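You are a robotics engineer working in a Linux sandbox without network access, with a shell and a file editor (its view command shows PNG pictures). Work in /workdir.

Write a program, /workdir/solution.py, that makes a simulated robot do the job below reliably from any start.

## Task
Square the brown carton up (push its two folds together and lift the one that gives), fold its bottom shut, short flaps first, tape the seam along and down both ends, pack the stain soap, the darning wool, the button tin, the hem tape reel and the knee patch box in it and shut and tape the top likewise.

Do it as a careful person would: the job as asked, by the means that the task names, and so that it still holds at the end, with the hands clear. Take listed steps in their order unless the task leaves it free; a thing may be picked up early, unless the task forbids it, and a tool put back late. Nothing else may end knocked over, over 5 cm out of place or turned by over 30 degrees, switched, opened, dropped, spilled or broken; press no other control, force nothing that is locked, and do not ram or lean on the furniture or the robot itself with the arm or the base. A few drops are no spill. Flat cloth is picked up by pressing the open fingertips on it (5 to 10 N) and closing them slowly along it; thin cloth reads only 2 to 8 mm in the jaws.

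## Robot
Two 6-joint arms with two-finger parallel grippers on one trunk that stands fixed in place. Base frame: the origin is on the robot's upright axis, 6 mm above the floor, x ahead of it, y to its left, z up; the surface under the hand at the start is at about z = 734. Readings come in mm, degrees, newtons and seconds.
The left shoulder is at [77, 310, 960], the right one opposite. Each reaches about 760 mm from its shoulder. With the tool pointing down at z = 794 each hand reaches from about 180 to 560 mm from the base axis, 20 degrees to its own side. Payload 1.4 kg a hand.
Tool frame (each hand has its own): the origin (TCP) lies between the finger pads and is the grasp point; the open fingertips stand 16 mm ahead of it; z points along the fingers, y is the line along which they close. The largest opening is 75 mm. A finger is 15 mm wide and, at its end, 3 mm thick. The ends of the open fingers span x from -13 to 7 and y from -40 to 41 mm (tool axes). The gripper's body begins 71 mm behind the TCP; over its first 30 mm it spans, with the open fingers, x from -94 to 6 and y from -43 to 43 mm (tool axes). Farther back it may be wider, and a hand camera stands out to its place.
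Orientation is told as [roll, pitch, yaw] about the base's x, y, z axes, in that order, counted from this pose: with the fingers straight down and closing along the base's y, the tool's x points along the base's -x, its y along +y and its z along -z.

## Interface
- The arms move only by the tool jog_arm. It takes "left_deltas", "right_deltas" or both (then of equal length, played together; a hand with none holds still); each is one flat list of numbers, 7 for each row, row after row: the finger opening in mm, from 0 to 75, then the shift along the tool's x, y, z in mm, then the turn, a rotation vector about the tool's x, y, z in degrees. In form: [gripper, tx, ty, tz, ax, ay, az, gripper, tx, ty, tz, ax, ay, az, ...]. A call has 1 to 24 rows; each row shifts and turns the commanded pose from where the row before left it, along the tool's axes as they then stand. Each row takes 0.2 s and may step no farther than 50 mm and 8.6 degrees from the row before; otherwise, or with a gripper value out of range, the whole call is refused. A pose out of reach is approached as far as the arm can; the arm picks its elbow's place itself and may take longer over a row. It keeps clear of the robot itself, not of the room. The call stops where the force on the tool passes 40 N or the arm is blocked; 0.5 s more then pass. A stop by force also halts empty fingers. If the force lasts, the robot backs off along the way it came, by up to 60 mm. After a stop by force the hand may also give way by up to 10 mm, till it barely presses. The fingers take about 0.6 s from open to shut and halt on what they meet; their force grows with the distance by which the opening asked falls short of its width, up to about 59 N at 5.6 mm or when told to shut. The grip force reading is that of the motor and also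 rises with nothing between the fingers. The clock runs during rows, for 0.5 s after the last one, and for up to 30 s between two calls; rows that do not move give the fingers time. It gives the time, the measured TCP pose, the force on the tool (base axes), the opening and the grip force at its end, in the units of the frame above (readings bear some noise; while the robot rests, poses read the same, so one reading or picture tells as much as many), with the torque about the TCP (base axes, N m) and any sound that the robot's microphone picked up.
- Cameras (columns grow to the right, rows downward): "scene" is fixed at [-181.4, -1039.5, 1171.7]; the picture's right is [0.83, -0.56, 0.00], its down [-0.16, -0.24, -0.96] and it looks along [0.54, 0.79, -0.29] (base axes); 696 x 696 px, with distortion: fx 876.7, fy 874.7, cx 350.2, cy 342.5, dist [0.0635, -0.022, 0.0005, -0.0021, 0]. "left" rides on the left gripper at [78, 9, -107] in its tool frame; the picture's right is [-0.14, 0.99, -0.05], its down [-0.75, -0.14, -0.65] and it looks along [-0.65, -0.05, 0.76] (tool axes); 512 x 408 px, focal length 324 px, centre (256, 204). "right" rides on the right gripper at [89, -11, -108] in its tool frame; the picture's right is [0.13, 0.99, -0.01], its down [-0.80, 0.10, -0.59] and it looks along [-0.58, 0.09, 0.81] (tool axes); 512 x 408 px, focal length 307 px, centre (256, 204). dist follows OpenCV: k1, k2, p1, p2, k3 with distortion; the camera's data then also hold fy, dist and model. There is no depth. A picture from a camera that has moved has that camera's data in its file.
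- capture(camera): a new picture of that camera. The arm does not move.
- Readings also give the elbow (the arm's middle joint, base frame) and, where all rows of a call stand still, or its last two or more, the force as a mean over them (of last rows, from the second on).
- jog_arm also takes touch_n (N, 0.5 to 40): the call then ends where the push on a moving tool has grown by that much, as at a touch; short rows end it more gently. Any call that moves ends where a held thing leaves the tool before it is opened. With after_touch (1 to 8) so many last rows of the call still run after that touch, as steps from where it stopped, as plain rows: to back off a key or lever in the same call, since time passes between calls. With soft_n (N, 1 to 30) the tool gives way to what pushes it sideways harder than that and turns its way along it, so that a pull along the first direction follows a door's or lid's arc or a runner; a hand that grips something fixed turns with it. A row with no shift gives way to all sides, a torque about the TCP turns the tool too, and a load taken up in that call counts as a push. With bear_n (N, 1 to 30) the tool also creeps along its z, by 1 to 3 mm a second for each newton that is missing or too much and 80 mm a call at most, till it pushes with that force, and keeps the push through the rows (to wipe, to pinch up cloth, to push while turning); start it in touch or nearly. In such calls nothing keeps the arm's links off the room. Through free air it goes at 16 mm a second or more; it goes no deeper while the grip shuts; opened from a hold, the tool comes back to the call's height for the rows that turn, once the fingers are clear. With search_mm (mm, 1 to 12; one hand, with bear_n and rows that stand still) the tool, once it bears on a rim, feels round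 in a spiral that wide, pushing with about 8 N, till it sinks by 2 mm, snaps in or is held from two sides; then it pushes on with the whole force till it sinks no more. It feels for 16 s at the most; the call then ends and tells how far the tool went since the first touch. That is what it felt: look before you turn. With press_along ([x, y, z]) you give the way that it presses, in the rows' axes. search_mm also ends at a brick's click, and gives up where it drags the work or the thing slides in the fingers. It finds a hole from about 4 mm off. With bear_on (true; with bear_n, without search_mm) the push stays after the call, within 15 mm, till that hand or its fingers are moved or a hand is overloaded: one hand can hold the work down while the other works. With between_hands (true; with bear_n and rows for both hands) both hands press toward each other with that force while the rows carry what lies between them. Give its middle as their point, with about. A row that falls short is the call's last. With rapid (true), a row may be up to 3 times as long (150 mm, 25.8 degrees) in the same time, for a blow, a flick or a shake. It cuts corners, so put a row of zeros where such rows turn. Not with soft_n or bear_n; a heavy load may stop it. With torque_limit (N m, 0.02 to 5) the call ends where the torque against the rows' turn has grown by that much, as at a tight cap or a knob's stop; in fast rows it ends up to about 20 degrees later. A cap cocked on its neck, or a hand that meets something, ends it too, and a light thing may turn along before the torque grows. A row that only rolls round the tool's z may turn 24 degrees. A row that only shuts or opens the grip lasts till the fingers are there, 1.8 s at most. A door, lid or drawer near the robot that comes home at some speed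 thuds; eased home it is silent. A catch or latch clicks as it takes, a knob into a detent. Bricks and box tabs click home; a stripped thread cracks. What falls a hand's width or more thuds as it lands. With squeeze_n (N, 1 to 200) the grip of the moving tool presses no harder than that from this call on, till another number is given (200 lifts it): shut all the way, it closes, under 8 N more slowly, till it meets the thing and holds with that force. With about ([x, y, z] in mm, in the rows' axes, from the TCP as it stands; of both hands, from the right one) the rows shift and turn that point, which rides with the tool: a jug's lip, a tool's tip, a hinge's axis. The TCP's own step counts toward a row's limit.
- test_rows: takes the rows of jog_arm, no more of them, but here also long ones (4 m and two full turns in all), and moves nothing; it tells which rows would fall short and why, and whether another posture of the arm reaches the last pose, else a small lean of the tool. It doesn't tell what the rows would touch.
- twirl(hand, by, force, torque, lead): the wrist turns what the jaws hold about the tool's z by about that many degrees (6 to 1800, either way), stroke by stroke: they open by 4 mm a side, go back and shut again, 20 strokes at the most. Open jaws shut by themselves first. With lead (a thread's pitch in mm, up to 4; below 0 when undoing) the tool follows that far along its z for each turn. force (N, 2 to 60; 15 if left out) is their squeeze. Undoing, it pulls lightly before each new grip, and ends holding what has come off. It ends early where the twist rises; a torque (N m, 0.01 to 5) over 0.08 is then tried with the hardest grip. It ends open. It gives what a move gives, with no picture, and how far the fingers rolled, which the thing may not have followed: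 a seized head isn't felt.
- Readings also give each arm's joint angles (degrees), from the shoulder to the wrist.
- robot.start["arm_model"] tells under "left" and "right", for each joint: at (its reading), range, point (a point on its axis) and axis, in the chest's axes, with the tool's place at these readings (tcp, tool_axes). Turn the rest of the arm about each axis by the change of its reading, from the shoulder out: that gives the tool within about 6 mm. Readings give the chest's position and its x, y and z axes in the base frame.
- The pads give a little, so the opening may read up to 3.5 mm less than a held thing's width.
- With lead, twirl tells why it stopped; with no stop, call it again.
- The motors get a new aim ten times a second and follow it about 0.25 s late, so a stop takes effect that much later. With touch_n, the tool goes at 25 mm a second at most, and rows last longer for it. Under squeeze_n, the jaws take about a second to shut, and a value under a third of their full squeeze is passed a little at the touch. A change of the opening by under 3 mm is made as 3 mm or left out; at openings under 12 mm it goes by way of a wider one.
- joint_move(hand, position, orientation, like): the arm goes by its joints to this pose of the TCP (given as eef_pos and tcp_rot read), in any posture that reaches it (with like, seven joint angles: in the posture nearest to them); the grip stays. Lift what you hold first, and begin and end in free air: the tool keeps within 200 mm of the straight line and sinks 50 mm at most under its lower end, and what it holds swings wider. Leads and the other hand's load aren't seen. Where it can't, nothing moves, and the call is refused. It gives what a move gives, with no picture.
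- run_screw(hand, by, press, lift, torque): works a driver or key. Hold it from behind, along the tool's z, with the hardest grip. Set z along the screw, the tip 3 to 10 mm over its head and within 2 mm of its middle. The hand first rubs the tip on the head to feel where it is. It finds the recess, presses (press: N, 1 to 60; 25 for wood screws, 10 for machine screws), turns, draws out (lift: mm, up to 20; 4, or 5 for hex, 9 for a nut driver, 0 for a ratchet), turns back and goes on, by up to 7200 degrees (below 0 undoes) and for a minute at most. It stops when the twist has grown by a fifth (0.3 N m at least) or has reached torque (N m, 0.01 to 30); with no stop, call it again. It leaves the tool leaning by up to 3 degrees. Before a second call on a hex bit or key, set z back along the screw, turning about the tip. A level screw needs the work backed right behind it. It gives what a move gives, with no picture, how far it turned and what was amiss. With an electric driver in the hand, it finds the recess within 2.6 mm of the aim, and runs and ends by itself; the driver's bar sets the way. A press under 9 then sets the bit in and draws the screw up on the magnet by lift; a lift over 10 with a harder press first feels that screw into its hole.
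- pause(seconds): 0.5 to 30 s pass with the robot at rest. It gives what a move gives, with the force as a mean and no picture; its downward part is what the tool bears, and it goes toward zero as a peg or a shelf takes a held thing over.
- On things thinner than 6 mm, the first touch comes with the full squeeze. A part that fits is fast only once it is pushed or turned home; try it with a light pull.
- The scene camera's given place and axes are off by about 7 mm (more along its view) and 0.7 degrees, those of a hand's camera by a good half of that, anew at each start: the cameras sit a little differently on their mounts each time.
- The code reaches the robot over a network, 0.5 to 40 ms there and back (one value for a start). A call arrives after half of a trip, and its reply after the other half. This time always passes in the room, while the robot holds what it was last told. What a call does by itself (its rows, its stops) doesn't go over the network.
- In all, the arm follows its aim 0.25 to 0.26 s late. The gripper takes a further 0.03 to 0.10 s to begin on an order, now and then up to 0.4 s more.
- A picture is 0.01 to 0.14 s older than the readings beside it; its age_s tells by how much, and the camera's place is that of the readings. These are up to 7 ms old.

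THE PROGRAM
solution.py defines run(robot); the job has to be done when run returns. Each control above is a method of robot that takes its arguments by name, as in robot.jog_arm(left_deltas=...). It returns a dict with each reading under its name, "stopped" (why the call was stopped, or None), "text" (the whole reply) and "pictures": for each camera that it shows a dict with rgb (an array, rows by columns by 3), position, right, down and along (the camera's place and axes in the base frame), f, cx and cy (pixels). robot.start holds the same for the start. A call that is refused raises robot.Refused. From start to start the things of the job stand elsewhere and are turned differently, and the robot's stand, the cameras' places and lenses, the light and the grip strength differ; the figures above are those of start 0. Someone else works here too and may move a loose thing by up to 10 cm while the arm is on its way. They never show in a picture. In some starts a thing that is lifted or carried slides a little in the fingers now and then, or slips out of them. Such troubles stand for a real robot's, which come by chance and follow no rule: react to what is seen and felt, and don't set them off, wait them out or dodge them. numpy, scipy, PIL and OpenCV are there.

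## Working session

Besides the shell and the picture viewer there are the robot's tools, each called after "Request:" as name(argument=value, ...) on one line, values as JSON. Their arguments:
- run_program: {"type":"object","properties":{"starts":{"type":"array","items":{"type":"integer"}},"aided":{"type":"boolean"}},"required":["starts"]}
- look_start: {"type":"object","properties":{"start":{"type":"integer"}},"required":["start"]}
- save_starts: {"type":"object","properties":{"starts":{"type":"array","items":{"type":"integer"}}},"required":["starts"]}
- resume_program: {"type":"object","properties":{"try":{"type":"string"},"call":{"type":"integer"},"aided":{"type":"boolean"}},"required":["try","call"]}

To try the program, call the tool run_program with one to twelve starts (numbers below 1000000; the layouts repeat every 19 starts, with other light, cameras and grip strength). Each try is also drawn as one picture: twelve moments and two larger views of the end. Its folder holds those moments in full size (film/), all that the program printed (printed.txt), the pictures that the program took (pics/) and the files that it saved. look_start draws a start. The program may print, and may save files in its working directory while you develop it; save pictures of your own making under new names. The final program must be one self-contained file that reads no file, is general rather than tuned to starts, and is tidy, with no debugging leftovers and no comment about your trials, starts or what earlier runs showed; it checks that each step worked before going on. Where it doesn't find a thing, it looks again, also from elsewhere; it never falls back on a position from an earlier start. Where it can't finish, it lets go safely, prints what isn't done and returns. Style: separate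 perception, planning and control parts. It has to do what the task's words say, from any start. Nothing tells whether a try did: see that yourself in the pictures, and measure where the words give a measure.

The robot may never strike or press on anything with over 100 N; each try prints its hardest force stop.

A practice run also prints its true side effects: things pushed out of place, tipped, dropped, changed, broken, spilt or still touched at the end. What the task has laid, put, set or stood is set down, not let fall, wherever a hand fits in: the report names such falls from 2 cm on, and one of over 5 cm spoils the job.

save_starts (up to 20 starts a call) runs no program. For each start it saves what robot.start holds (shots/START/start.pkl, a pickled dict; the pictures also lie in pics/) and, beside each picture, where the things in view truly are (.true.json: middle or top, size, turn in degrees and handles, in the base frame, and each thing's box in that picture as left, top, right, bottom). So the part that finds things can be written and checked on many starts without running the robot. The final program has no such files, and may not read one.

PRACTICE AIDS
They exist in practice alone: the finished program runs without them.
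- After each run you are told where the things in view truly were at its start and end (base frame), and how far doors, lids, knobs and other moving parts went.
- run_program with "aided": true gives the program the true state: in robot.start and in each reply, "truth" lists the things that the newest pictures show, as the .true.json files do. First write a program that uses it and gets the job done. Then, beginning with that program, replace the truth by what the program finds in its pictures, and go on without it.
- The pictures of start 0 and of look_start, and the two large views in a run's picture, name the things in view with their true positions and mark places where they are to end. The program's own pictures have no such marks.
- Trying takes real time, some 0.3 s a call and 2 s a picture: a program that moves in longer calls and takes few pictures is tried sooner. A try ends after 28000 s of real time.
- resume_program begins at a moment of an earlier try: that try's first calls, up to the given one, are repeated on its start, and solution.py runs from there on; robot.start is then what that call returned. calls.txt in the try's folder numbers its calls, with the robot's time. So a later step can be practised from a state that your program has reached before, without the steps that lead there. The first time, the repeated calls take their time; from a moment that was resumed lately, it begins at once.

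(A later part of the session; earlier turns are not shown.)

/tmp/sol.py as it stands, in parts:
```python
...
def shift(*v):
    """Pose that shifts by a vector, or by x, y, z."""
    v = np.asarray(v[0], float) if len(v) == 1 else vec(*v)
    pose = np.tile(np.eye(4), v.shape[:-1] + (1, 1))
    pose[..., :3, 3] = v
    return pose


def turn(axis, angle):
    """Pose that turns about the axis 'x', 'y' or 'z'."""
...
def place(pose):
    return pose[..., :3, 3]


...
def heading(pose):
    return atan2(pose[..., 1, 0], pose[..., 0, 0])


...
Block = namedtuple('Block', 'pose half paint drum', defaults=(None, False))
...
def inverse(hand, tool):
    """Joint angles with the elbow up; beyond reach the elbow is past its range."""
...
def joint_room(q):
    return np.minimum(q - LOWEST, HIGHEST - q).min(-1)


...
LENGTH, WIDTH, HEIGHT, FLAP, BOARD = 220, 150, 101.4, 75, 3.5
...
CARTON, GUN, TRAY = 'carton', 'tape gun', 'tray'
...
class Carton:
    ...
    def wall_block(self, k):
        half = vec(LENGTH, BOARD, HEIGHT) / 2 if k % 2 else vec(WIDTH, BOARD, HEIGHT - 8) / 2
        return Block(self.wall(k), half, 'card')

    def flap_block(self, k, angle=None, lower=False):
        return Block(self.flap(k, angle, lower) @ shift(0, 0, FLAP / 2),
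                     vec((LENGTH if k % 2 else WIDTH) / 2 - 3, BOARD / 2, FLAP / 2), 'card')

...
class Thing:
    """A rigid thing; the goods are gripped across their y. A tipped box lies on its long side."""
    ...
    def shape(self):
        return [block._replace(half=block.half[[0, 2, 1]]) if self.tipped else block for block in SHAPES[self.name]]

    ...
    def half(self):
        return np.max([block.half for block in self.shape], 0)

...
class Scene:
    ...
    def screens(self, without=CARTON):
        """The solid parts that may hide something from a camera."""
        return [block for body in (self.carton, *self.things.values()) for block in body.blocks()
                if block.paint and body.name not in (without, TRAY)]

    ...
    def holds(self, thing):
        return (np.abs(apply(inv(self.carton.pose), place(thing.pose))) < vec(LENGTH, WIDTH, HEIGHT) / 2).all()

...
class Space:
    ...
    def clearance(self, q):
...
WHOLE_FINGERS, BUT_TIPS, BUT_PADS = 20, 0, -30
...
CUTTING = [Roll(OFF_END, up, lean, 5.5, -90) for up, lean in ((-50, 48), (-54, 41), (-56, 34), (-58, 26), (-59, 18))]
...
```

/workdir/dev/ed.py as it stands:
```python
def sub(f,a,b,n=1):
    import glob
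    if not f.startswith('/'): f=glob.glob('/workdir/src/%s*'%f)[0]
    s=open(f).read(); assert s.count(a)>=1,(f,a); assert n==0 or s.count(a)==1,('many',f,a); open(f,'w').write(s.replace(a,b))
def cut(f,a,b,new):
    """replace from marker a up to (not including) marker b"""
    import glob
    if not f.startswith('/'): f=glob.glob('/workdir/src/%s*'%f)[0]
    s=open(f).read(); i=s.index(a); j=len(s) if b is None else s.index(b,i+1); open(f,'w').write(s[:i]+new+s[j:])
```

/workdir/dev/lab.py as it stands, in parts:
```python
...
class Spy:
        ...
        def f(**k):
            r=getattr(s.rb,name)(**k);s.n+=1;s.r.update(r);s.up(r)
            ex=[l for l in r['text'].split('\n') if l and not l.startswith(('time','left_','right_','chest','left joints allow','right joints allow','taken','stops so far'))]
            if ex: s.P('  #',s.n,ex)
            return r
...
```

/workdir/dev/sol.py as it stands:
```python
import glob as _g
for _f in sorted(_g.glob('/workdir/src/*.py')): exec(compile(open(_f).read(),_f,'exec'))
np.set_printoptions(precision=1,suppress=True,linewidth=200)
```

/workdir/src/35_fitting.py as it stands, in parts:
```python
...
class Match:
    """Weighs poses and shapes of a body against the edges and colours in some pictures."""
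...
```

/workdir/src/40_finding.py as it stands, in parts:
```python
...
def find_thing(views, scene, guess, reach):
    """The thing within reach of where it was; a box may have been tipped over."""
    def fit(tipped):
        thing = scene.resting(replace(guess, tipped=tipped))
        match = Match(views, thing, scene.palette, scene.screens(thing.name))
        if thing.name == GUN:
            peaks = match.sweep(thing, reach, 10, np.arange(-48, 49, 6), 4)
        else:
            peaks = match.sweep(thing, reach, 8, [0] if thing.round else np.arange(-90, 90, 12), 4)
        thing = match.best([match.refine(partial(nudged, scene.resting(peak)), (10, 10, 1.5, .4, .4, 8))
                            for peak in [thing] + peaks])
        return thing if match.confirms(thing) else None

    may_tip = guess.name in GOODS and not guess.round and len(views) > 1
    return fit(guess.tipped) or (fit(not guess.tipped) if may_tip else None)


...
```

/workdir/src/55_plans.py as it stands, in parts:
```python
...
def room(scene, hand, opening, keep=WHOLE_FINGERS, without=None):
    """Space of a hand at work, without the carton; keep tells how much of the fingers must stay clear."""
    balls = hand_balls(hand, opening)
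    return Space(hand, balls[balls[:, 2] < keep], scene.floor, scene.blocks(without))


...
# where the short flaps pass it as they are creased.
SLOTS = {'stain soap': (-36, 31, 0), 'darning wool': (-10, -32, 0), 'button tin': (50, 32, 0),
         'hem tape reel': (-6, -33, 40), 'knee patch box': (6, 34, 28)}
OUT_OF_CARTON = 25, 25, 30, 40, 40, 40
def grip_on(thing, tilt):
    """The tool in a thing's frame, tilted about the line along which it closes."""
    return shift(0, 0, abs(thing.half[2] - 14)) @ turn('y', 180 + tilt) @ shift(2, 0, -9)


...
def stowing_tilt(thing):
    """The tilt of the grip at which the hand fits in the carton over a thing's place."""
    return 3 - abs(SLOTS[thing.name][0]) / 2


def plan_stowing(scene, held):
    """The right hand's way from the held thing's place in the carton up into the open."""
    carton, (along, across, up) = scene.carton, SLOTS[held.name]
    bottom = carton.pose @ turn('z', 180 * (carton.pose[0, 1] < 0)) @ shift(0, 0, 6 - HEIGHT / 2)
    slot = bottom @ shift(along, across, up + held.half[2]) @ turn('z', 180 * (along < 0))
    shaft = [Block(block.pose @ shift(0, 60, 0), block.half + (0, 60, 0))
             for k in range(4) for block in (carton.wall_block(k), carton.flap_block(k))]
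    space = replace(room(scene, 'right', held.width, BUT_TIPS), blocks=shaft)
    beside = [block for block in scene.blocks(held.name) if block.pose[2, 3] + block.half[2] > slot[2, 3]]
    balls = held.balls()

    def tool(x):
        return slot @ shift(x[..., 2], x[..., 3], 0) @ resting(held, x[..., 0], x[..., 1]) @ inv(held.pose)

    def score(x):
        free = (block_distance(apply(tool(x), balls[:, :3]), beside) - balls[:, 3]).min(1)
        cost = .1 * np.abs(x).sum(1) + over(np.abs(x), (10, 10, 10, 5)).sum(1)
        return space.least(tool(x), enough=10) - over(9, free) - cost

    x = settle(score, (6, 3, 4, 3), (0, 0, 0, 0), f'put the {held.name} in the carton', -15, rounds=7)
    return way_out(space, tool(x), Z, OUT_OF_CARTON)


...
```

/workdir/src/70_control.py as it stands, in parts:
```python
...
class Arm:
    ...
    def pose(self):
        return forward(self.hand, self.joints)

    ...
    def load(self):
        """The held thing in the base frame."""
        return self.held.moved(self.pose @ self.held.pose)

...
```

View /workdir/view/a.png

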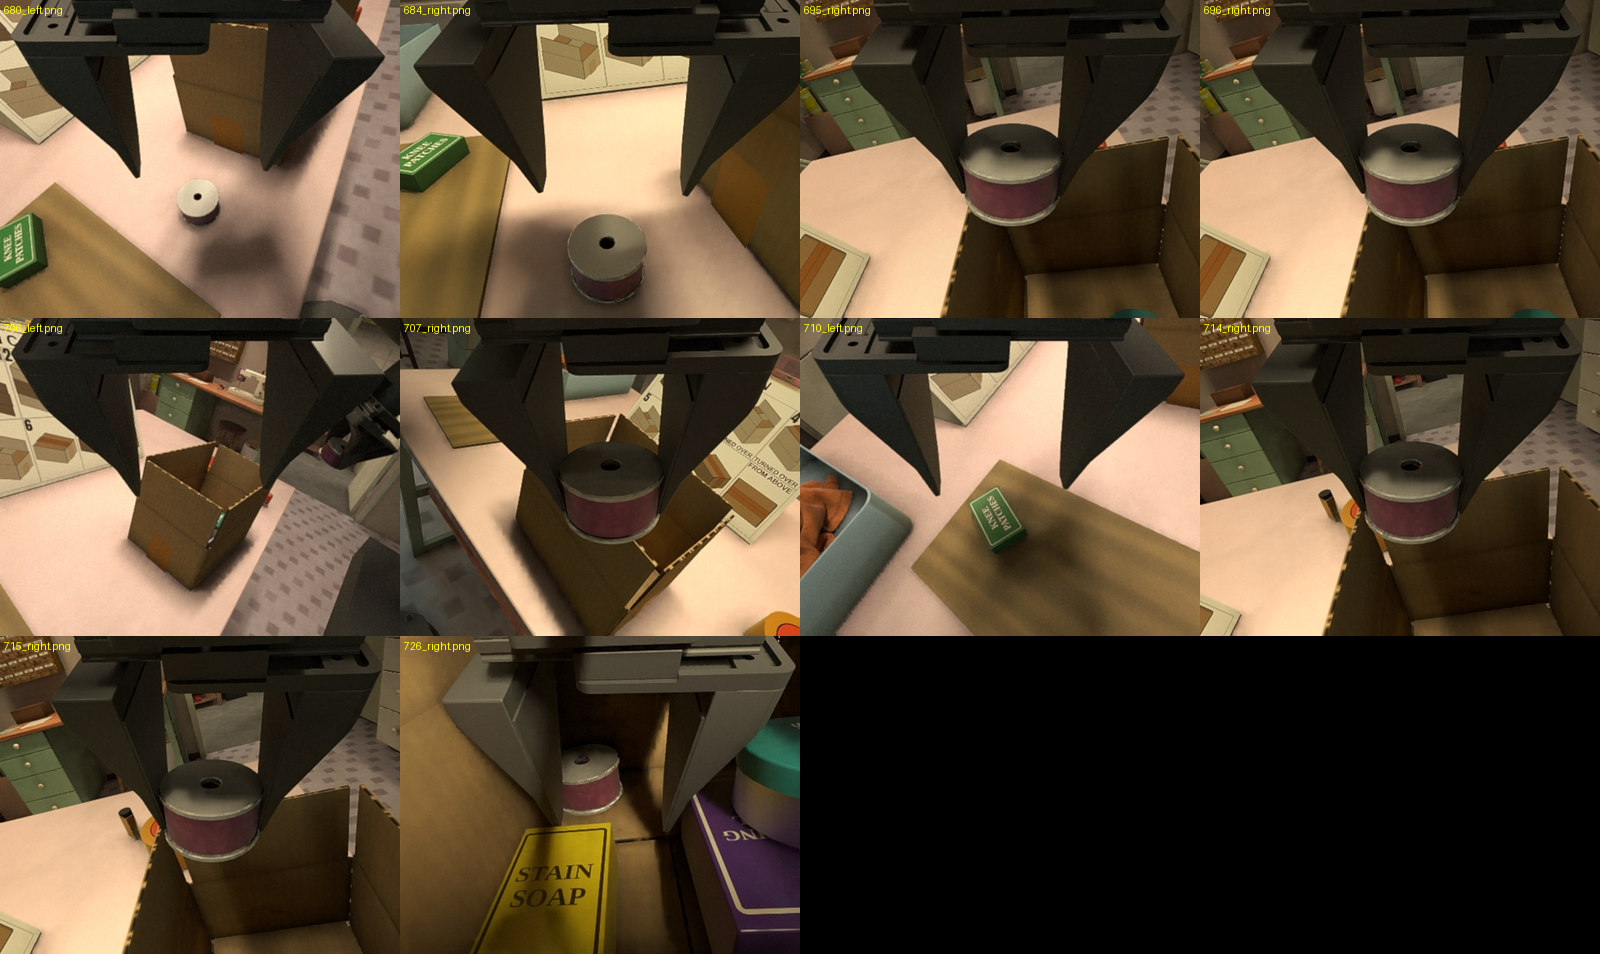

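```bash
cd /workdir && sed -n 1,110p src/55_plans.py; cat dev/st.py; cat dev/packsim.py
```

```text
# ============================================================== planning: looking

PARKED = {'left': vec(5, -20, 10, 70, 0, 0), 'right': vec(-25, -20, 10, 70, 0, 0)}
TABLE_AT_MOST = 770
PAST_FINGERS = 10       # how far from the middle of a picture its open part lies
WHOLE_FINGERS, BUT_TIPS, BUT_PADS = 20, 0, -30


def room(scene, hand, opening, keep=WHOLE_FINGERS, without=None):
    """Space of a hand at work, without the carton; keep tells how much of the fingers must stay clear."""
    balls = hand_balls(hand, opening)
    return Space(hand, balls[balls[:, 2] < keep], scene.floor, scene.blocks(without))


def settle(score, spread, start, what, at_least=-6, **search):
    x, best = best_of(score, spread, np.array(start, float), **search)
    if best < at_least:
        raise Trouble(f'no posture was found to {what}')
    return x


def pointing(azimuth, pitch, roll=0):
    return turn('z', azimuth) @ turn('y', 90 + pitch) @ turn('z', roll)


def unseen_space(hand):
    """What is safe before anything has been seen: well above the table and near the robot."""
    return Space(hand, hand_balls(hand, 75), TABLE_AT_MOST + 80, [Block(shift(900, 0, 900), vec(260, 900, 500))])


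def survey_postures(space, mount, start, count, seed):
    """Postures as unlike as can be from which the camera sees the table, in a short order."""
    hand = space.hand
    q = np.random.default_rng(seed).uniform((-55, -35, -50, -30, -60, -100), (55, 50, 45, 82, 60, 100), (12000, 6))
    camera = forward(hand, q) @ mount
    sight = axis(camera @ turn('x', PAST_FINGERS), 'z')
    distance = (place(camera)[:, 2] - TABLE_AT_MOST) / np.maximum(-sight[:, 2], .01)
    seen = place(camera) + distance[:, None] * sight
    fit = ((distance < 480) & (sight[:, 2] < -.5) & (np.abs(seen[:, 0] - 530) < 140) & (place(camera)[:, 0] > 150)
           & (np.abs(seen[:, 1] - (0 if hand == 'left' else -230)) < (220 if hand == 'left' else 340)))
    q = q[fit]
    q = q[space.clearance(q) > 40]
    chosen = [q[0]]
    while len(chosen) < count:
        chosen.append(q[norm((q[:, None] - chosen) / q.std(0)).min(1).argmax()])
    ordered = [start]
    while chosen:
        ordered.append(chosen.pop(np.abs(chosen - ordered[-1]).sum(1).argmin()))
    return forward(hand, np.array(ordered[1:]))


def plan_look(space, mount, target, azimuth, elevation, distance, present):
    """Tool pose that shows the target past the fingers from about that direction; the present one if it will do."""
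    def tool(x):
        sight = shift(target) @ pointing(180 + x[..., 0], x[..., 1], x[..., 2]) @ shift(0, 0, -x[..., 3])
        return sight @ turn('x', -PAST_FINGERS) @ inv(mount)

    def score(x):
        off = (x[:, [0, 1, 3]] - (azimuth, elevation, distance)) / (12 / cos(elevation), 8, distance / 12)
        return space.ease(tool(x), 20) - (off**2).sum(1) - np.abs(inverse(space.hand, tool(x))[:, 5]) / 30

    starts = [(azimuth, elevation, roll, distance) for roll in range(0, 360, 45)]
    best = tool(settle(score, (20, 10, 25, 30), starts, 'look', -25, rounds=6))
    facing = unit(apply(inv(present @ mount @ turn('x', PAST_FINGERS)), target))[2] > cos(8)
    return present if facing and norm(place(present @ mount) - place(best @ mount)) < distance / 5 else best


def way_out(space, pose, direction, steps):
    """Poses, one after another, that draw the fingertips away in a direction, turning the hand as needed."""
    way = [pose]
    for step in steps:
        def moved(x, tip=apply(way[-1], TIP), step=step):
            return shift(tip + step * direction + x[..., :3]) @ spin(x[..., 3:]) @ shift(-tip) @ way[-1]

        def score(x):
            cost = .15 * norm(x[:, :3]) + .2 * norm(x[:, 3:]) + np.abs(x[:, :3] @ direction)
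            return space.ease(moved(x), 10) - cost

        way.append(moved(best_of(score, vec(1, 1, 1, .5, .5, .5) * step / 5, rounds=6, count=80)[0]))
    return np.array(way)


# ============================================================== planning: the carton

FORK, WIDE_FORK = 45, 70
LEDGE_CORNER = vec(5, -3, 16)
OUTER_TIP, INNER_TIP = TIP - Y * WIDE_FORK / 2, TIP + Y * (FORK / 2 + 1.5)
DOWN = frame(0 * Z, -Z, -Y)
PLANTED_TO = 50


def plan_ledge(scene):
    """The left fingertips beside the strip of the lower long flap that the upper layer leaves bare."""
    space = room(scene, 'left', 0, BUT_PADS).besides([*scene.carton.blocks(), Block(BODY[0].pose, BODY[0].half + 10)])

    def tool(x, y, z):
        return scene.carton.left_fold @ shift(124, y, z) @ pointing(*x.T) @ shift(-LEDGE_CORNER)

    def score(x):
        ease = space.least(tool(x, -136, 0), tool(x, -128, 4), enough=5)
        return ease - np.abs(x - (14, 42, 90)) @ (.08, .15, .3) - over(8, x[:, 0])

    x = settle(score, (10, 6, 5), (14, 42, 90), 'hold the flat carton down', -15)
    return lambda y, z: tool(x, y, z)


def plan_lift(scene):
    """The right hand's outer finger as a ramp under the right fold, near the held flap."""
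    space = room(scene, 'right', WIDE_FORK, BUT_PADS)

from sol import *
import sol,lab,pickle,glob
from lab import I,cs
np.set_printoptions(precision=1,suppress=True,linewidth=170)
def state(p):
    st=pickle.load(open(sorted(glob.glob('/workdir/runs/'+p+'*'))[0],'rb'))
    if 'cal' in st: SHOULDER.update(st['cal'][0]);ZERO.update(st['cal'][1])
    return st['bench']
def dry(k,n=0):
    fs=sorted(glob.glob('/workdir/view/dry/%d_*.pkl'%k),key=lambda f:int(f.split('_')[-1][:-4]));return [s for s in (pickle.load(open(f,'rb')) for f in fs) if s][n]
"""random arrangements of goods: can each be picked or handed on?"""
from st import *
from lab import ts
import sys,time
best=[];ob=sol.best_of
def bo(*a,**k):
    r=ob(*a,**k)
    if len(r[0])==5: best.append(r[1])
    return r
sol.best_of=bo
for k in map(int,sys.argv[1:]):
  n=[l.split()[1] for l in open('/workdir/view/dry/%d.txt'%k) if l.startswith('MARK') and 'stain' in l][0];o=[]
  for rep in range(3):
    s=pickle.load(open('/workdir/view/dry/%d_%s.pkl'%(k,n),'rb'));rng=np.random.default_rng(k*10+rep);P=[place(s.things[g].pose) for g in GOODS];yaw=heading(s.things[TRAY].pose)
    for _ in range(500):
        for g,p in zip(GOODS,rng.permutation(P)): s.things[g]=s.resting(Thing(g,shift(p)@turn('z',yaw+90*rng.integers(4)+rng.uniform(-40,40))))
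        if all(block_distance(s.things[g].balls()[:,:3],[b for h in GOODS if h!=g for b in s.things[h].blocks()]).min()>26 for g in GOODS): break
    w=''
    for g in GOODS:
        th=s.things[g];tilt=stowing_tilt(th);pick=plan_pick(s,'right',th,tilt)
        if pick and not pick.strained: w+='. '
        else:
            try:
                pk,way=plan_handing_on(s,th,tilt);s.things[g]=th=s.resting(th.moved(way[0]@inv(pk.grip)));p2=plan_pick(s,'right',th,tilt)
                w+='%.0f%s '%(best[-1],'!NONE' if not p2 else 's' if p2.strained else '')
            except Trouble as t: w+=('f' if pick else 'FAIL')+('(reach) ' if 'reach' in str(t) else '(%.0f) '%best[-1])
        s.things[g]=th.moved(s.carton.pose)
    o.append(w)
  print(k,'| '.join(o),flush=True)
```

```bash
cd /workdir && cat > /tmp/t.py <<'EOF'
from st import *
k=19
n=[l.split()[1] for l in open('/workdir/view/dry/%d.txt'%k) if l.startswith('MARK') and 'stain' in l][0]
s=pickle.load(open('/workdir/view/dry/%d_%s.pkl'%(k,n),'rb'))
carton=s.carton
print(place(carton.pose),heading(carton.pose),carton.upper)
bottom = carton.pose @ turn('z', 180 * (carton.pose[0, 1] < 0)) @ shift(0, 0, 6 - HEIGHT / 2)
shaft = [Block(block.pose @ shift(0, 60, 0), block.half + (0, 60, 0)) for k in (0,2) for block in (carton.wall_block(k), carton.flap_block(k))]
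th=Thing('button tin',np.eye(4))
for up in (0,28,40):
  for flip in (0,180):
    out=[]
    for tilt in range(-40,41,5):
        space = replace(room(s, 'right', 54, BUT_TIPS), blocks=shaft,floor=0)
        al=np.arange(-90,91,1.)
        tools=bottom@shift(al,31,up+14)@turn('z',flip)@grip_on(th,tilt)
        q=inverse('right',tools)
        c=space.clearance(q);i=c.argmax()
        out.append('%d:%d/%.0f(%.0f)'%(tilt,al[i],c[i],joint_room(q[i])))
    print(up,flip,' '.join(out))
EOF
dev/py /tmp/t.py
```

```text
[ 425.  -195.   785.4] 95.0 (0.0, 0.0, -0.0, 0.0)
0 0 -40:76/16(14) -35:69/13(16) -30:61/10(18) -25:53/8(19) -20:44/7(21) -15:36/6(22) -10:27/6(23) -5:17/6(24) 0:8/8(25) 5:-1/10(26) 10:-11/12(26) 15:-23/12(27) 20:-37/11(26) 25:-50/11(26) 30:-62/12(26) 35:-75/13(26) 40:-86/15(25)
0 180 -40:-76/16(40) -35:-69/13(41) -30:-61/10(41) -25:-53/8(42) -20:-44/7(42) -15:-36/6(43) -10:-27/6(44) -5:-17/6(44) 0:-8/8(45) 5:1/10(43) 10:15/8(42) 15:29/6(41) 20:42/6(41) 25:55/6(40) 30:68/7(39) 35:80/8(38) 40:90/9(37)
28 0 -40:76/16(14) -35:69/13(16) -30:61/10(18) -25:53/8(19) -20:44/7(21) -15:36/6(22) -10:27/6(23) -5:17/6(24) 0:8/8(25) 5:-2/11(25) 10:-12/14(26) 15:-23/18(27) 20:-38/19(26) 25:-54/19(26) 30:-69/20(25) 35:-82/21(25) 40:-90/19(25)
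28 180 -40:-76/16(40) -35:-69/13(41) -30:-61/10(41) -25:-53/8(42) -20:-44/7(42) -15:-36/6(43) -10:-27/6(43) -5:-17/6(42) 0:-8/8(40) 5:2/11(39) 10:12/14(38) 15:27/15(37) 20:45/14(37) 25:62/14(37) 30:76/16(36) 35:88/17(36) 40:90/9(33)
40 0 -40:76/17(14) -35:69/14(16) -30:61/11(18) -25:53/9(19) -20:44/7(21) -15:36/6(22) -10:27/6(23) -5:17/7(24) 0:6/9(24) 5:-5/14(25) 10:-17/18(25) 15:-28/23(26) 20:-40/27(26) 25:-58/27(25) 30:-74/27(24) 35:-88/28(24) 40:-90/19(25)
40 180 -40:-76/17(40) -35:-69/14(41) -30:-61/11(41) -25:-53/9(42) -20:-44/7(42) -15:-36/6(43) -10:-27/6(41) -5:-17/7(40) 0:-6/9(38) 5:5/14(37) 10:17/18(36) 15:28/23(35) 20:48/22(35) 25:67/23(35) 30:83/24(35) 35:90/19(34) 40:90/9(32)
```

```bash
cd /workdir && cat > /tmp/e.py <<'EOF'
from ed import *
sub('55', """SLOTS = {'stain soap': (-36, 31, 0), 'darning wool': (-10, -32, 0), 'button tin': (50, 32, 0),
         'hem tape reel': (-6, -33, 40), 'knee patch box': (6, 34, 28)}""", """SLOTS = {'stain soap': (-11, 31, 0), 'darning wool': (-7, -32, 0), 'button tin': (70, 20, 0),
         'hem tape reel': (-5, -33, 40), 'knee patch box': (-6, 33, 28)}""")
sub('55', "return 3 - abs(SLOTS[thing.name][0]) / 2", "return (7 - SLOTS[thing.name][0]) / 1.77")
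sub('55', "slot = bottom @ shift(along, across, up + held.half[2]) @ turn('z', 180 * (along < 0))", "slot = bottom @ shift(along, across, up + held.half[2])")
EOF
dev/py /tmp/e.py; cat dev/dryall; time dev/dryall 19 2>&1 | tail -30
```

```text
#!/bin/bash
# dev/dryall [first]: dry runs of 19 starts; prints only what is not plain OK
cd /workdir; a=${1:-0}; (dev/py dev/lab.py $(seq $a $((a+9))) > /tmp/o1 2>&1 &  dev/py dev/lab.py $(seq $((a+10)) $((a+18))) > /tmp/o2 2>&1; wait)
cat /tmp/o1 /tmp/o2 | sed 's/The carton is packed and sealed./OK/; s/Setback: //g; s/no posture was found to/NP/g; s/real.*cpu [0-9]*//' > /tmp/o3
echo "plain OK: $(grep -c "\['OK'\]" /tmp/o3)"; grep -E '^[0-9]+ END' /tmp/o3 | grep -v "\['OK'\]" | cut -c1-300; grep Error /tmp/o3 | sort | uniq -c
plain OK: 0
19 END 456 sim 903  15s ['the tape parted too soon.', 'k the goods, fold the top shut, tape the top (the tape does not hold).']
20 END 456 sim 902  32s ['the tape parted too soon.', 'k the goods, fold the top shut, tape the top (the tape does not hold).']
21 END 455 sim 897  15s ['the tape parted too soon.', 'k the goods, fold the top shut, tape the top (the tape does not hold).']
22 END 460 sim 936  22s ['the tape parted too soon.', 'k the goods, fold the top shut, tape the top (the tape does not hold).']
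23 END 456 sim 903  15s ['the tape parted too soon.', 'k the goods, fold the top shut, tape the top (the tape does not hold).']
24 END 445 sim 862  14s ['the tape parted too soon.', 'k the goods, fold the top shut, tape the top (the tape does not hold).']
25 END 450 sim 877  20s ['the tape parted too soon.', 'k the goods, fold the top shut, tape the top (the tape does not hold).']
26 END 457 sim 895  15s ['the tape parted too soon.', 'k the goods, fold the top shut, tape the top (the tape does not hold).']
27 END 394 sim 764  27s ['the tape parted too soon.', 'oods, fold the top shut, tape the top (the left arm has no clear way).']
28 END 463 sim 928  18s ['the tape parted too soon.', 'k the goods, fold the top shut, tape the top (the tape does not hold).']
29 END 445 sim 870  14s ['the tape parted too soon.', 'k the goods, fold the top shut, tape the top (the tape does not hold).']
30 END 452 sim 890  15s ['the tape parted too soon.', 'k the goods, fold the top shut, tape the top (the tape does not hold).']
31 END 455 sim 893  15s ['the tape parted too soon.', 'k the goods, fold the top shut, tape the top (the tape does not hold).']
32 END 448 sim 877  14s ['the tape parted too soon.', 'k the goods, fold the top shut, tape the top (the tape does not hold).']
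33 END 457 sim 900  15s ['the tape parted too soon.', 'k the goods, fold the top shut, tape the top (the tape does not hold).']
34 END 457 sim 901  16s ['the tape parted too soon.', 'k the goods, fold the top shut, tape the top (the tape does not hold).']
35 END 463 sim 918  16s ['the tape parted too soon.', 'k the goods, fold the top shut, tape the top (the tape does not hold).']
36 END 458 sim 910  15s ['the tape parted too soon.', 'k the goods, fold the top shut, tape the top (the tape does not hold).']
37 END 456 sim 916  15s ['the tape parted too soon.', 'k the goods, fold the top shut, tape the top (the tape does not hold).']
real	3m13.886s
user	5m22.280s
sys	0m0.900s
```

```bash
cd /workdir && grep -n "snap" dev/lab.py; wc dev/lab.py; cat dev/lab.py | cut -c1-260
```

```text
53:def run(robot,real=(),resume=None,until=None,calls=10**6,snap=True,first=None,last=None):
168:        r=s.r;r.update(text='taken heard snap',stopped=None,pictures={});r['time']+=.5+.2*max(len(k.get(h+'_deltas',[])) for h in HANDS)/7
  185   803 13028 dev/lab.py
"""dev harness: truth-backed finders, logs, dumps, marks for resuming, dry runs"""
import glob,sys,os,pickle,json,time,traceback,copy
import sol
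from sol import *
def I(v): return '['+' '.join('%d'%x for x in np.round(np.ravel(v)))+']'
WALLS=('right','back','left','front')
TRUE={GUN:'red tape gun',TRAY:'goods board'}
def true_carton(T,seen,flipped=False):
    g=lambda n:seen.get(n,{}).get('now',0)
    th=[T[n]['now'] if n!='back wall' else 180-T[n]['now'] for n in('right wall','left wall','back wall') if n in T] or [g('right wall')]
    c=Carton(np.eye(4),float(np.mean(th)),tuple(g(w+' bottom flap') for w in WALLS),tuple(g(w+' top flap') for w in WALLS));A=[];B=[]
    for k,w in enumerate(WALLS):
        n='brown carton' if k==3 else w+' wall'
        if n in T: A.append(place(c.wall(k)));B.append(T[n]['centre'])
        for lo,e in enumerate((' bottom flap',' top flap')):
            if w+e in T: A+=[place(c.flap(k,None,lo)),place(c.flap_block(k,None,lo).pose)];B+=[T[w+e]['pivot'],T[w+e]['centre']]
    if len(A)<4: return None if T is seen else true_carton(seen,seen,flipped)
    A,B=np.array(A),np.array(B);R=spin(Rotation.align_vectors(B-B.mean(0),A-A.mean(0))[0].as_rotvec(degrees=True));c=replace(c,pose=shift(B.mean(0))@R@shift(-A.mean(0)))
    return c.other_end() if flipped else c
def half_turned(c):
    r=lambda a:(a[2],a[3],a[0],a[1]);return Carton(c.pose@turn('z',180),c.corner,r(c.upper),r(c.lower))
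def like(c,g):
    if c is None: return None
    return max((c,half_turned(c),c.other_end(),half_turned(c.other_end())),key=lambda o:np.trace((inv(g.pose)@o.pose)[:3,:3])-np.abs(np.r_[o.lower]-g.lower).sum()/60)
def true_thing(T,name,guess=None):
    t=T.get(TRUE.get(name,name))
    if t is None: return None
    yaw=t['yaw']+(90 if t['size'][1]>t['size'][0]+5 else 0)
    if guess is None or t['tilt']<2: 
        if guess is not None and name!=GUN: yaw=heading(guess.pose)+wrap(yaw-heading(guess.pose),180)*(not SHAPES[name][0].drum)
        return Thing(name,shift(t['centre'])@turn('z',yaw))
    G=guess.pose
    if name!=GUN: return Thing(name,shift(t['centre']-place(G))@G)
    from scipy.optimize import least_squares
    def res(x):
        P=G@shift(x[:3])@spin(x[3:]);return np.r_[place(P)-t['centre'],apply(P,HANDLE)-t['handles'][0],wrap(heading(P)-t['yaw'])*norm(P[:2,0]),acos(P[2,2])-t['tilt'],x[3:]*.02]
    x=least_squares(res,np.zeros(6)).x;return Thing(name,G@shift(x[:3])@spin(x[3:]))
def cs(c): return 'none' if c is None else 'C%s y%.0f t%.0f sq%.0f u%s'%(I(place(c.pose)),heading(c.pose),acos(c.pose[2,2]),c.corner,I(c.upper))+(' l'+I(c.lower) if np.abs(wrap(np.r_[c.lower],90)).max()>3 else '')
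def ts(t): return 'none' if t is None else '%s y%.0f'%(I(place(t.pose)),heading(t.pose))
class Spy:
    def __init__(s,robot,P): s.rb=robot;s.start=robot.start;s.r=dict(robot.start);s.n=0;s.Refused=getattr(robot,'Refused',KeyError);s.seen={};s.T={};s.P=P;s.up(s.r)
    def up(s,r):
        if 'truth' in r: s.T={t['name'].replace('brown carton ',''):t for t in r['truth']};s.seen.update(s.T)
    def __getattr__(s,name):
        def f(**k):
            r=getattr(s.rb,name)(**k);s.n+=1;s.r.update(r);s.up(r)
            ex=[l for l in r['text'].split('\n') if l and not l.startswith(('time','left_','right_','chest','left joints allow','right joints allow','taken','stops so far'))]
            if ex: s.P('  #',s.n,ex)
            return r
        return f
class Stop(BaseException): pass
FINDERS=('find_scene','find_carton','find_thing','find_held','still_there')
def run(robot,real=(),resume=None,until=None,calls=10**6,snap=True,first=None,last=None):
    dry=isinstance(robot,Dry);f=robot.out if dry else open('log.txt','w');t0=time.time()
    lagf=None if dry else open('lag.txt','w')
    def P(*a): print(*a,file=f,flush=True)
    spy=Spy(robot,P);aided='truth' in robot.start;state=dict(step=0);real=FINDERS if real=='all' else real
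    def say(*a):
        P('!!',*a)
        if not dry: print(spy.n,*a)
    sol.print=say
    if not dry and robot.start.get('time',9)>1:
        S=robot.start
        def far(p):
            A=pickle.load(open(p,'rb'))['bench']['arms'];return sum(norm(place(A[h].read_pose)-S[h+'_eef_pos']) if h+'_eef_pos' in S else norm(place(A[h].read_pose@A[h].told_mount)-S['pictures'][h]['position']) if h in S['pictures'] else 0 for h in HANDS)
        resume=min(glob.glob('/workdir/runs/%s*/s_*.pkl'%(resume or '')),key=far);P('resumed',resume,far(resume))
        st=pickle.load(open(resume,'rb'));bench=Bench.__new__(Bench);bench.__dict__.update(st['bench'],robot=spy,at_work=(),wary=True);spy.n=st['n'];spy.seen={**st['seen'],**spy.seen};state=st['state']
        for h,a in bench.arms.items():
            if 'cal' in st: SHOULDER[h],ZERO[h]=st['cal'][0][h],st['cal'][1][h]
            else: ZERO[h],a.sag=a.zero,np.zeros(6)
    else: bench=Bench(spy)
    def tc(g=None):
        g=g or (bench.scene and bench.scene.carton)
        if dry and g: return replace(g,taped=g.shut)
        c=true_carton(spy.T,spy.seen) if aided and not dry else None
        return like(c,g) if g else c
    def t_scene(views):
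        if dry: return robot.scene
        things={n:true_thing(spy.seen,n) for n in SHAPES}
        return Scene(float(spy.seen['brown carton']['foot_top_z'][0]),true_carton(spy.seen,spy.seen),things) if all(things.values()) else None
    def t_thing(views,scene,g,*a): return g if dry else true_thing(spy.seen,g.name,g)
    def t_still(views,scene,body,*a):
        t=tc() if isinstance(body,Carton) else t_thing(views,scene,body);return t
    truth=dict(find_scene=t_scene,find_carton=lambda v,s,g,*a:tc(g[0]),find_thing=t_thing,find_held=lambda v,g:t_thing(v,0,g),still_there=t_still)
    def finder(name):
        own=ORIG.get(name)
        def g(*a):
            t=truth[name](*a) if aided else None;c0=time.process_time()
            for v in a[0]: v.__dict__.pop('edges',0)
            if not dry: pickle.dump((a,t),open('d_%04d_%s.pkl'%(spy.n,name),'wb'))
            r=own(*a) if name in real else t
            sh=lambda x:cs(x) if isinstance(x,Carton) else ts(x) if isinstance(x,Thing) else '%.1f %s %s'%(x.floor,cs(x.carton),[ts(q) for q in x.things.values()]) if isinstance(x,Scene) else x
            P(spy.n,'==',name,sh(r),*(['(%.1fs)'%(time.process_time()-c0)] if name in real else []),*(['\n      true',sh(t)] if name in real and aided else []),*(['was',ts(a[1])] if name=='find_held' else []));return r
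        return g
    for name in FINDERS: setattr(sol,name,finder(name))
    def cal(views):
        if dry: return {h:robot.rng.normal(size=15)*USUAL_ERRORS*(robot.k>18) for h in HANDS}
        pickle.dump(views,open('d_%04d_calibrate.pkl'%spy.n,'wb'));e=ORIG['calibrate'](views);P('cal',e);return e
    sol.calibrate=cal
    def take_(b,thing,pick):
        if dry: robot.width[pick.hand]=thing.width
        return ORIG['take'](b,thing,pick)
    sol.take=take_
    def mark(tag):
        P('MARK',spy.n,tag,'sim %.0f real %.0f'%(spy.r.get('time',0),time.time()-t0))
        if not dry: pickle.dump(dict(bench={k:v for k,v in bench.__dict__.items() if k!='robot' and not callable(v)},n=spy.n,seen=spy.seen,state=state,cal=(dict(SHOULDER),dict(ZERO))),open('s_%04d.pkl'%spy.n,'wb'))
        else: pickle.dump(bench.scene,open('/workdir/view/dry/%s_%d.pkl'%(robot.k,spy.n),'wb'))
        if spy.n>calls or until and (until==tag or until=='%d%s'%(state['step'],tag)): raise Stop
    def play(moves,**k):
        fr=sys._getframe(1)
        while fr.f_code.co_name in('move','push','hold','travel'): fr=fr.f_back
        try: Motion.play(bench,moves,**k)
        finally:
            o=[spy.n,'%s:%d'%(fr.f_code.co_name[:8],fr.f_lineno)]
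            if aided and not dry and bench.scene:
                c=cs(tc((bench.scene.doubts+[None])[0]))
                if c!=state.get('c'): o.append(c)
                state['c']=c
            for h in moves:
                a=bench.arms[h]
                if not dry: print(spy.n,int(h=='right'),int(fr.f_code.co_name in('go','park')),a.weight,*np.round(np.r_[a.read,a.lag,a.slack,a.push],3),file=lagf,flush=True)
                o+=[h[0].upper()+I(a.tip)]+(['q'+I(inverse(h,a.aim))] if dry else ['m'+I(a.miss),'F'+I(a.force),'g%.0f'%a.gap])
                if a.held and aided and not dry:
                    g=a.held.moved(a.pose@a.held.pose);t=true_thing(spy.T,g.name,g)
                    if t: o.append('held'+I(place(t.pose)-place(g.pose)))
            P(*o)
    bench.play=play
    def attempt(act,*d): mark(act.__name__);return Bench.attempt(bench,act,*d)
    bench.attempt=attempt
    def pack_(b,name): mark(name);return ORIG['pack'](b,name)
    sol.pack=pack_
    def stepper(k,fn):
        def g(b): state['step']=k;mark('step');fn(b)
        return g
    sol.STEPS=[(w,stepper(k,fn)) for k,(w,fn) in enumerate(ORIG['STEPS'])][state['step']:];sol.Bench=lambda r:bench
    try:
        if first: exec(open('/workdir/dev/'+first).read() if first.endswith('.py') else first,dict(vars(sol),b=bench,bench=bench,Stop=Stop,P=P,spy=spy,mark=mark,I=I))
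        sol.run(spy)
        if last: exec(open('/workdir/dev/'+last).read(),dict(vars(sol),b=bench,P=P))
    except Stop: P('stopped')
    except Exception: P(traceback.format_exc());print(traceback.format_exc()[-600:])
    sol.Bench=Bench;P('END',spy.n,'sim %.0f real %.0f cpu %.0f'%(spy.r.get('time',0),time.time()-t0,time.process_time()))
ORIG=dict(vars(sol))
def why(space,tools):
    """which limit binds at each pose"""
    for T in np.reshape(tools,(-1,4,4)):
        q=inverse(space.hand,T);c,r=arm_balls(space.hand,q,space.carried);B=BODY+space.blocks;D=np.array([(block_distance(c,[b])-r).reshape(-1,len(r)).min(0) for b in B]);i,j=np.unravel_index(D.argmin(),D.shape)
        print(space.hand[0],I(place(T)),'q',I(q),'room %.0f floor %.0f block %.0f (#%d %s ball %s) all %.0f'%(joint_room(q),(c[:,2]-r).min()-space.floor,D.min(),i,B[i].paint,I(space.carried[j]) if j<len(space.carried) else j-len(space.carried),space.clearance(
def verbose():
    def settle(score,spread,start,what,at_least=-6,**k):
        x,best=best_of(score,spread,np.array(start,float),**k);print(what,x,'%.1f'%best);e=Space.ease
        def ease(s,t,enough=15): why(s,t);return e(s,t,enough)
        Space.ease=ease;score(x[None]);Space.ease=e;return x
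    sol.settle=settle
class Dry:
    def __init__(s,k,out):
        s.out=out;s.k=k;s.rng=np.random.default_rng(k);k%=19;s.start=pickle.load(open(f'/workdir/shots/{k}/start.pkl','rb'));T={}
        for c in['scene','left','right']:
            for t in json.load(open(f'/workdir/shots/{k}/pics/000_{c}.true.json'))['things']: T.setdefault(t['name'].replace('brown carton ',''),t)
        fs=[g for g in glob.glob('/workdir/runs/*/d_*_find_scene.pkl') if int(g.split('start')[1].split('/')[0])%19==k];fs=[t for t in(pickle.load(open(g,'rb'))[1] for g in fs[:3]) if t]
        if fs: s.scene=Scene(fs[0].floor,fs[0].carton,fs[0].things)
        else:
            c=true_carton(T,T);z=round(c.left_fold[2,3]);th={n:true_thing(T,n) for n in SHAPES};p=np.mean([T[n]['centre'] for n in GOODS if n in T],0);g=apply(c.left_fold,(530,0,29));print('missing',[n for n in th if not th[n]],file=out)
            th[GUN]=th[GUN] or Thing(GUN,shift(np.clip(g[0]-40,400,510),*g[1:])@turn('z',-15));th[TRAY]=th[TRAY] or Thing(TRAY,shift(*p[:2],z+3))
            s.scene=Scene(z,c,{n:t or Thing(n,shift(p+(0,120,0))) for n,t in th.items()})
        s.start['truth']=list(T.values());s.a={h:Arm(h,s.start) for h in HANDS};s.c={h:s.a[h].command for h in HANDS};s.r=dict(s.start);s.width=dict(left=3,right=3)
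    def reply(s,**k):
        r=s.r;r.update(text='taken heard snap',stopped=None,pictures={});r['time']+=.5+.2*max(len(k.get(h+'_deltas',[])) for h in HANDS)/7
        for h in HANDS:
            for d in np.reshape(k.get(h+'_deltas',[]),(-1,7)):
                assert 0<=d[0]<=75 and np.isfinite(d).all(),d
                s.c[h]=T=s.c[h]@shift(d[1:4])@spin(d[4:]);a=told_joints(h,T);g=1 if h=='right' else -1
                if d[0]>r[h+'_opening']+1 and r[h+'_opening']==s.width[h]: s.width[h]=3
                r[h+'_opening']=max(d[0],s.width[h])
                r[h+'_eef_pos']=list(place(T));r[h+'_tcp_rot']=list(Rotation.from_matrix((T@turn('y',180))[:3,:3]).as_euler('xyz',degrees=True));r[h+'_joint angles']=[g*a[0],a[1],0,a[2]+90,a[3],90-g*a[4],g*a[5]]
            C=s.c[h]@s.a[h].told_mount;r['pictures'][h]=dict(s.start['pictures'][h],position=place(C),along=axis(C,'z'),right=axis(C,'x'))
        return r
    jog_arm=pause=capture=joint_move=reply
if __name__=='__main__':
    os.makedirs('/workdir/view/dry',exist_ok=True);row=Arm.row;sol.FRICTION=sol.FRICTION*1e-3;sol.DRAG=sol.DRAG*0
    def free(s,aim,opening,push): s.weight=0;return row(s,aim,opening,0*push)
    Arm.row=free
    for k in sys.argv[1:]:
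        t=time.time();fn='/workdir/view/dry/%s.txt'%k;run(Dry(int(k),open(fn,'w')));L=open(fn).read().split('\n');bad=[l[3:] for l in L if l.startswith('!!')]
        print(k,L[-2],'%.0fs'%(time.time()-t),[b[-70:] for b in dict.fromkeys(bad)],flush=True)
```

```bash
cd /workdir && python3 - <<'EOF'
p='dev/lab.py';s=open(p).read()
s=s.replace("""        r=s.r;r.update(text='taken heard snap',""","""        fr=sys._getframe(1)
        while fr and fr.f_code.co_name!='roll_along': fr=fr.f_back
        r=s.r;r.update(text='taken heard snap' if fr and fr.f_locals['roll'] in CUTTING[2:] else 'taken',""")
open(p,'w').write(s)
EOF
time dev/dryall 19 2>&1 | tail -30
```

```text
plain OK: 19
real	5m32.083s
user	9m55.307s
sys	0m1.094s
```

```bash
cd /workdir && (dev/py dev/packsim.py $(seq 19 28) > /tmp/p1 2>&1 & dev/py dev/packsim.py $(seq 29 37) > /tmp/p2 2>&1; wait); cat /tmp/p1 /tmp/p2; cat dev/t1.py; dev/py dev/t1.py '080_start132/d_*_find_thing'
```

```text
19 5 7 . 10 10 | 6 8 . . 10 | 10 10 . 10 . 
20 0s . . . 10 | 10 10 . . 10 | 9 . . 10 10 
21 7 10 10 10 10 | . 9 . . 10 | . 10 . . 10 
22 6 . . 10 10 | 6 7 . 10 . | 6 1s . . . 
23 10 10 10 10 10 | 10 10 . 10 10 | 10 10 . 10 10 
24 10 10 10 10 10 | 10 10 . 10 10 | 10 10 10 10 . 
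25 10 10 . 10 10 | 10 10 10 . 10 | 10 10 10 . 10 
26 9 5 10 10 10 | 6 9 . 10 10 | 10 9 . 10 10 
27 10 10 . 10 10 | 10 10 10 10 10 | 10 . . 10 10 
28 10 10 10 10 10 | 10 10 . 10 10 | . 10 10 10 10 
29 10 10 . 10 10 | 10 10 . . 10 | 10 10 . 10 10 
30 2 . . . 10 | 2 -0 10 . 10 | 4 10 . 10 10 
31 10 10 . 10 10 | 10 10 . 10 10 | 10 10 . 10 10 
32 10 10 . 10 10 | 10 10 . . 10 | 10 10 . 10 10 
33 3 . . . 10 | . 5s . 10 10 | 3s 2 . . . 
34 10 10 . 10 10 | 10 10 . 10 10 | 10 10 10 . 10 
35 10 . . 10 10 | . 10 . 10 10 | 9 10 . 10 10 
36 . . . . 10 | . 10 . 10 10 | 10 . . 10 9 
37 8 10 . . . | . 9 . . . | 7 10 . . . 
"""offline test of finders: dev/py dev/t1.py PATTERN"""
from ov import *
import sol
def pal_for(p):
    k=p.split('start')[1].split('/')[0];f='/tmp/pal%s.pkl'%k
    if not os.path.exists(f):
        (V,),S=load('*start%s/d_*_find_scene'%k);pickle.dump(palette_of(V,S.carton),open(f,'wb'))
    return pickle.load(open(f,'rb'))
def get(p):
    if not p.startswith('/'): p=sorted(glob.glob('/workdir/runs/'+p+'*'))[0]
    a,t=pickle.load(open(p,'rb'))
    for v in a[0]: [v.__dict__.pop(k,0) for k in('edges','free')]
    if len(a)>2 and not getattr(a[1],'palette',0): a[1].palette=pal_for(p)
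    return a,t
Q=[];oc=Match.confirms
def conf(s,b):
    h,l,p,a=np.ravel(s.tally(b,1.5));ok=oc(s,b);Q.append((b,'%d%%/%d c%d%s'%(100*h/(l+1),l,100*p/(a+1),'' if ok else ' REJ')));return ok
Match.confirms=conf
def diff(f,t):
    if isinstance(f,Carton):
        t=like(t,f);return '%s y%.0f sq%.0f%+.0f u%s%s'%(I(place(f.pose)-place(t.pose)),wrap(heading(f.pose)-heading(t.pose)),t.corner,f.corner-t.corner,I(t.upper),I(np.r_[f.upper]-t.upper))
    return f.name.split()[-1]+I(place(f.pose)-place(t.pose))+('' if SHAPES[f.name][0].drum else 'y%.0f'%wrap(heading(f.pose)-heading(t.pose),180))
if __name__=='__main__':
  for pat in sys.argv[1:]:
    for p in sorted(glob.glob('/workdir/runs/'+pat+'*')):
        a,t=get(p);name=p.split('/')[-1][7:-4];Q.clear();t0=time.process_time();r=getattr(sol,name)(*a);tag='%s/%s %.1fs'%(p.split('/')[3].replace('_start',':'),p.split('/')[4][3:6],time.process_time()-t0)
        if name=='find_scene': print(tag,'; '.join(diff(b,t.carton if isinstance(b,Carton) else t.things[b.name]).split(' sq')[0]+' '+q for b,q in Q))
        elif isinstance(r,(bool,np.bool_)): print(tag,r,t,end='; ')
        else: print(tag,*(diff(b,t)+' '+q for b,q in Q[-1:]))
080:132/065 1.0s box[-4 1 -5]y-0 82%/1156 c55
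080:132/301 0.2s gun[-4 4 -2]y-6 71%/1119 c75
080:132/326 0.2s gun[-5 -2 -3]y2 85%/1074 c99
080:132/446 0.2s soap[-4 0 -3]y-0 94%/474 c97
080:132/473 0.1s soap[-4 0 -4]y1 90%/317 c-3
080:132/477 0.2s wool[-4 0 -4]y0 84%/417 c83
080:132/505 0.1s wool[-2 -2 -2]y-1 80%/385 c28
080:132/509 0.1s tin[-4 0 -4] 68%/322 c84
080:132/535 0.1s tin[-2 -1 -2] 83%/200 c-7
080:132/539 0.1s reel[-4 1 -3] 92%/308 c42
080:132/561 0.1s reel[-3 -1 -3] 88%/303 c42
080:132/588 0.1s reel[-3 2 -3] 94%/198 c-71 REJ
080:132/592 0.1s reel[-3 1 -3] 90%/370 c-62 REJ
080:132/594 0.2s reel[-3 1 -3] 90%/563 c-55 REJ
080:132/598 0.1s reel[-3 0 -3] 94%/192 c-85 REJ
080:132/602 0.1s reel[-3 0 -3] 93%/361 c-55 REJ
080:132/604 0.2s reel[-3 0 -3] 91%/557 c-63 REJ
080:132/610 0.2s box[-5 1 -4]y-0 83%/445 c69
080:132/614 0.1s reel[-3 0 -3] 90%/207 c-4
080:132/619 0.2s box[-5 1 -4]y-0 81%/441 c68
080:132/638 0.2s box[-3 -1 -4]y-1 77%/349 c87
080:132/665 0.1s box[-6 -1 -4]y4 67%/348 c19
```

```bash
cd /workdir && cat > /tmp/e.py <<'EOF'
from ed import *
sub('40', """        match = Match(views, thing, scene.palette, scene.screens(thing.name))
        if thing.name == GUN:""", """        match = Match(views, thing, None if browned else scene.palette, scene.screens(thing.name))
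        if thing.name == GUN:""")
sub('40', """    may_tip = guess.name""", """    browned = guess.shape[0].paint == 'white' and scene.holds(guess)        # by the glow of the walls
    may_tip = guess.name""")
EOF
dev/py /tmp/e.py; dev/py dev/t1.py '080_start132/d_0[56]*_find_thing' | grep reel;  dev/py dev/ov.py 1.6 2 080_start132/d_0301 080_start132/d_0326; dev/g 080 132 296 330 | cut -c1-170
```

```text
080:132/539 0.1s reel[-4 1 -3] 92%/308 c42
080:132/561 0.1s reel[-3 -1 -3] 88%/303 c42
080:132/588 0.1s reel[-3 2 -3] 94%/198 c0
080:132/592 0.1s reel[-3 1 -3] 90%/370 c0
080:132/594 0.2s reel[-3 1 -3] 90%/563 c0
080:132/598 0.1s reel[-3 0 -3] 95%/192 c0
080:132/602 0.1s reel[-3 0 -3] 93%/361 c0
080:132/604 0.2s reel[-2 0 -3] 91%/553 c0
080:132/614 0.1s reel[-3 0 -3] 91%/207 c0
296 == stillre C[461 -208 865] y-12 t1 u[89 52 88 54] 
      true C[472 -209 870] y-10 u[92 53 92 52]
297 hold:86 C[473 -210 870] y-10 u[92 57 92 54] L[472 -213 960] m[-1 3 -1] F[1 -1 -2] g66
298 hold:89 C[474 -208 870] y-10 u[92 90 92 90] L[471 -214 929] m[0 5 -12] F[2 -1 -17] g20
299 hold:90 L[469 -216 930] m[1 6 -13] F[2 -1 -22] g20
300 go:48 R[297 -588 904] m[-4 0 -2] F[-1 -1 -2] g73
301 == find_thing [314 -649 770] y-15 
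      true [318 -653 772] y-9
302 go:48 R[275 -656 832] m[-1 0 2] F[0 0 1] g55
303 == stillre [316 -646 771] y-20 
      true [318 -653 772] y-9
304 take:14 R[277 -650 795] m[-2 1 -6] F[1 -1 -2] g55
305 take:15 R[277 -651 795] m[-2 1 -6] F[0 -1 -2] g55
306 take:16 R[293 -683 793] m[-18 34 -39] F[1 -1 -9] g55
307 take:17 R[293 -684 792] m[-18 34 -38] F[2 -1 -11] g55
308 back_off:65 C[474 -208 870] y-10 u[92 88 92 86] L[468 -219 932] m[1 3 -3] F[1 0 -4] g20
309 back_off:69 C[475 -202 870] y-10 u[92 53 92 53] L[474 -211 986] m[-1 0 3] F[-2 1 1] g20
310 back_off:65 R[295 -685 792] m[0 0 0] F[0 0 0] g55
311 back_off:69 R[269 -673 845] m[-1 0 1] F[-1 1 2] g55
!! Setback: the fingers did not get round the tape gun.
313 park:51 C[474 -204 870] y-11 t1 u[92 53 92 53] L[313 325 1068] m[0 -2 -1] F[0 0 0] g20
314 go:48 C[475 -202 870] y-10 u[92 53 92 53] R[321 -303 1057] m[0 0 0] F[0 0 1] g75
315 go:48 L[335 23 1081] m[0 2 2] F[0 0 0] g74
317 == find_carton C[472 -202 863] y-11 t1 u[91 50 88 54] 
      true C[475 -202 870] y-10 u[92 53 92 53]
MARK 317 tapeseam
318 park:51 R[293 -411 1073] m[-1 0 1] F[0 0 1] g75
319 go:48 L[471 -202 981] m[3 0 3] F[0 0 0] g69
321 == stillre C[472 -202 866] y-11 t1 u[91 50 88 54] 
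      true C[475 -202 870] y-10 u[92 53 92 53]
322 hold:86 L[471 -203 960] m[3 1 -2] F[2 -1 -1] g69
323 hold:89 C[476 -201 870] y-10 u[92 90 92 90] L[472 -208 926] m[1 7 -10] F[2 -1 -17] g21
324 hold:90 L[472 -210 930] m[1 8 -14] F[2 -1 -22] g21
325 go:48 R[294 -588 902] m[-1 1 1] F[0 0 0] g75
326 == find_thing [327 -679 769] y5 
      true [332 -677 772] y3
327 go:48 R[292 -698 834] m[0 -1 -1] F[0 0 1] g55
328 == stillre [326 -678 771] y5 
      true [332 -677 772] y3
329 take:14 R[291 -698 788] m[1 0 0] F[0 0 0] g55
330 take:15 R[292 -698 788] m[0 0 0] F[0 0 0] g55
```

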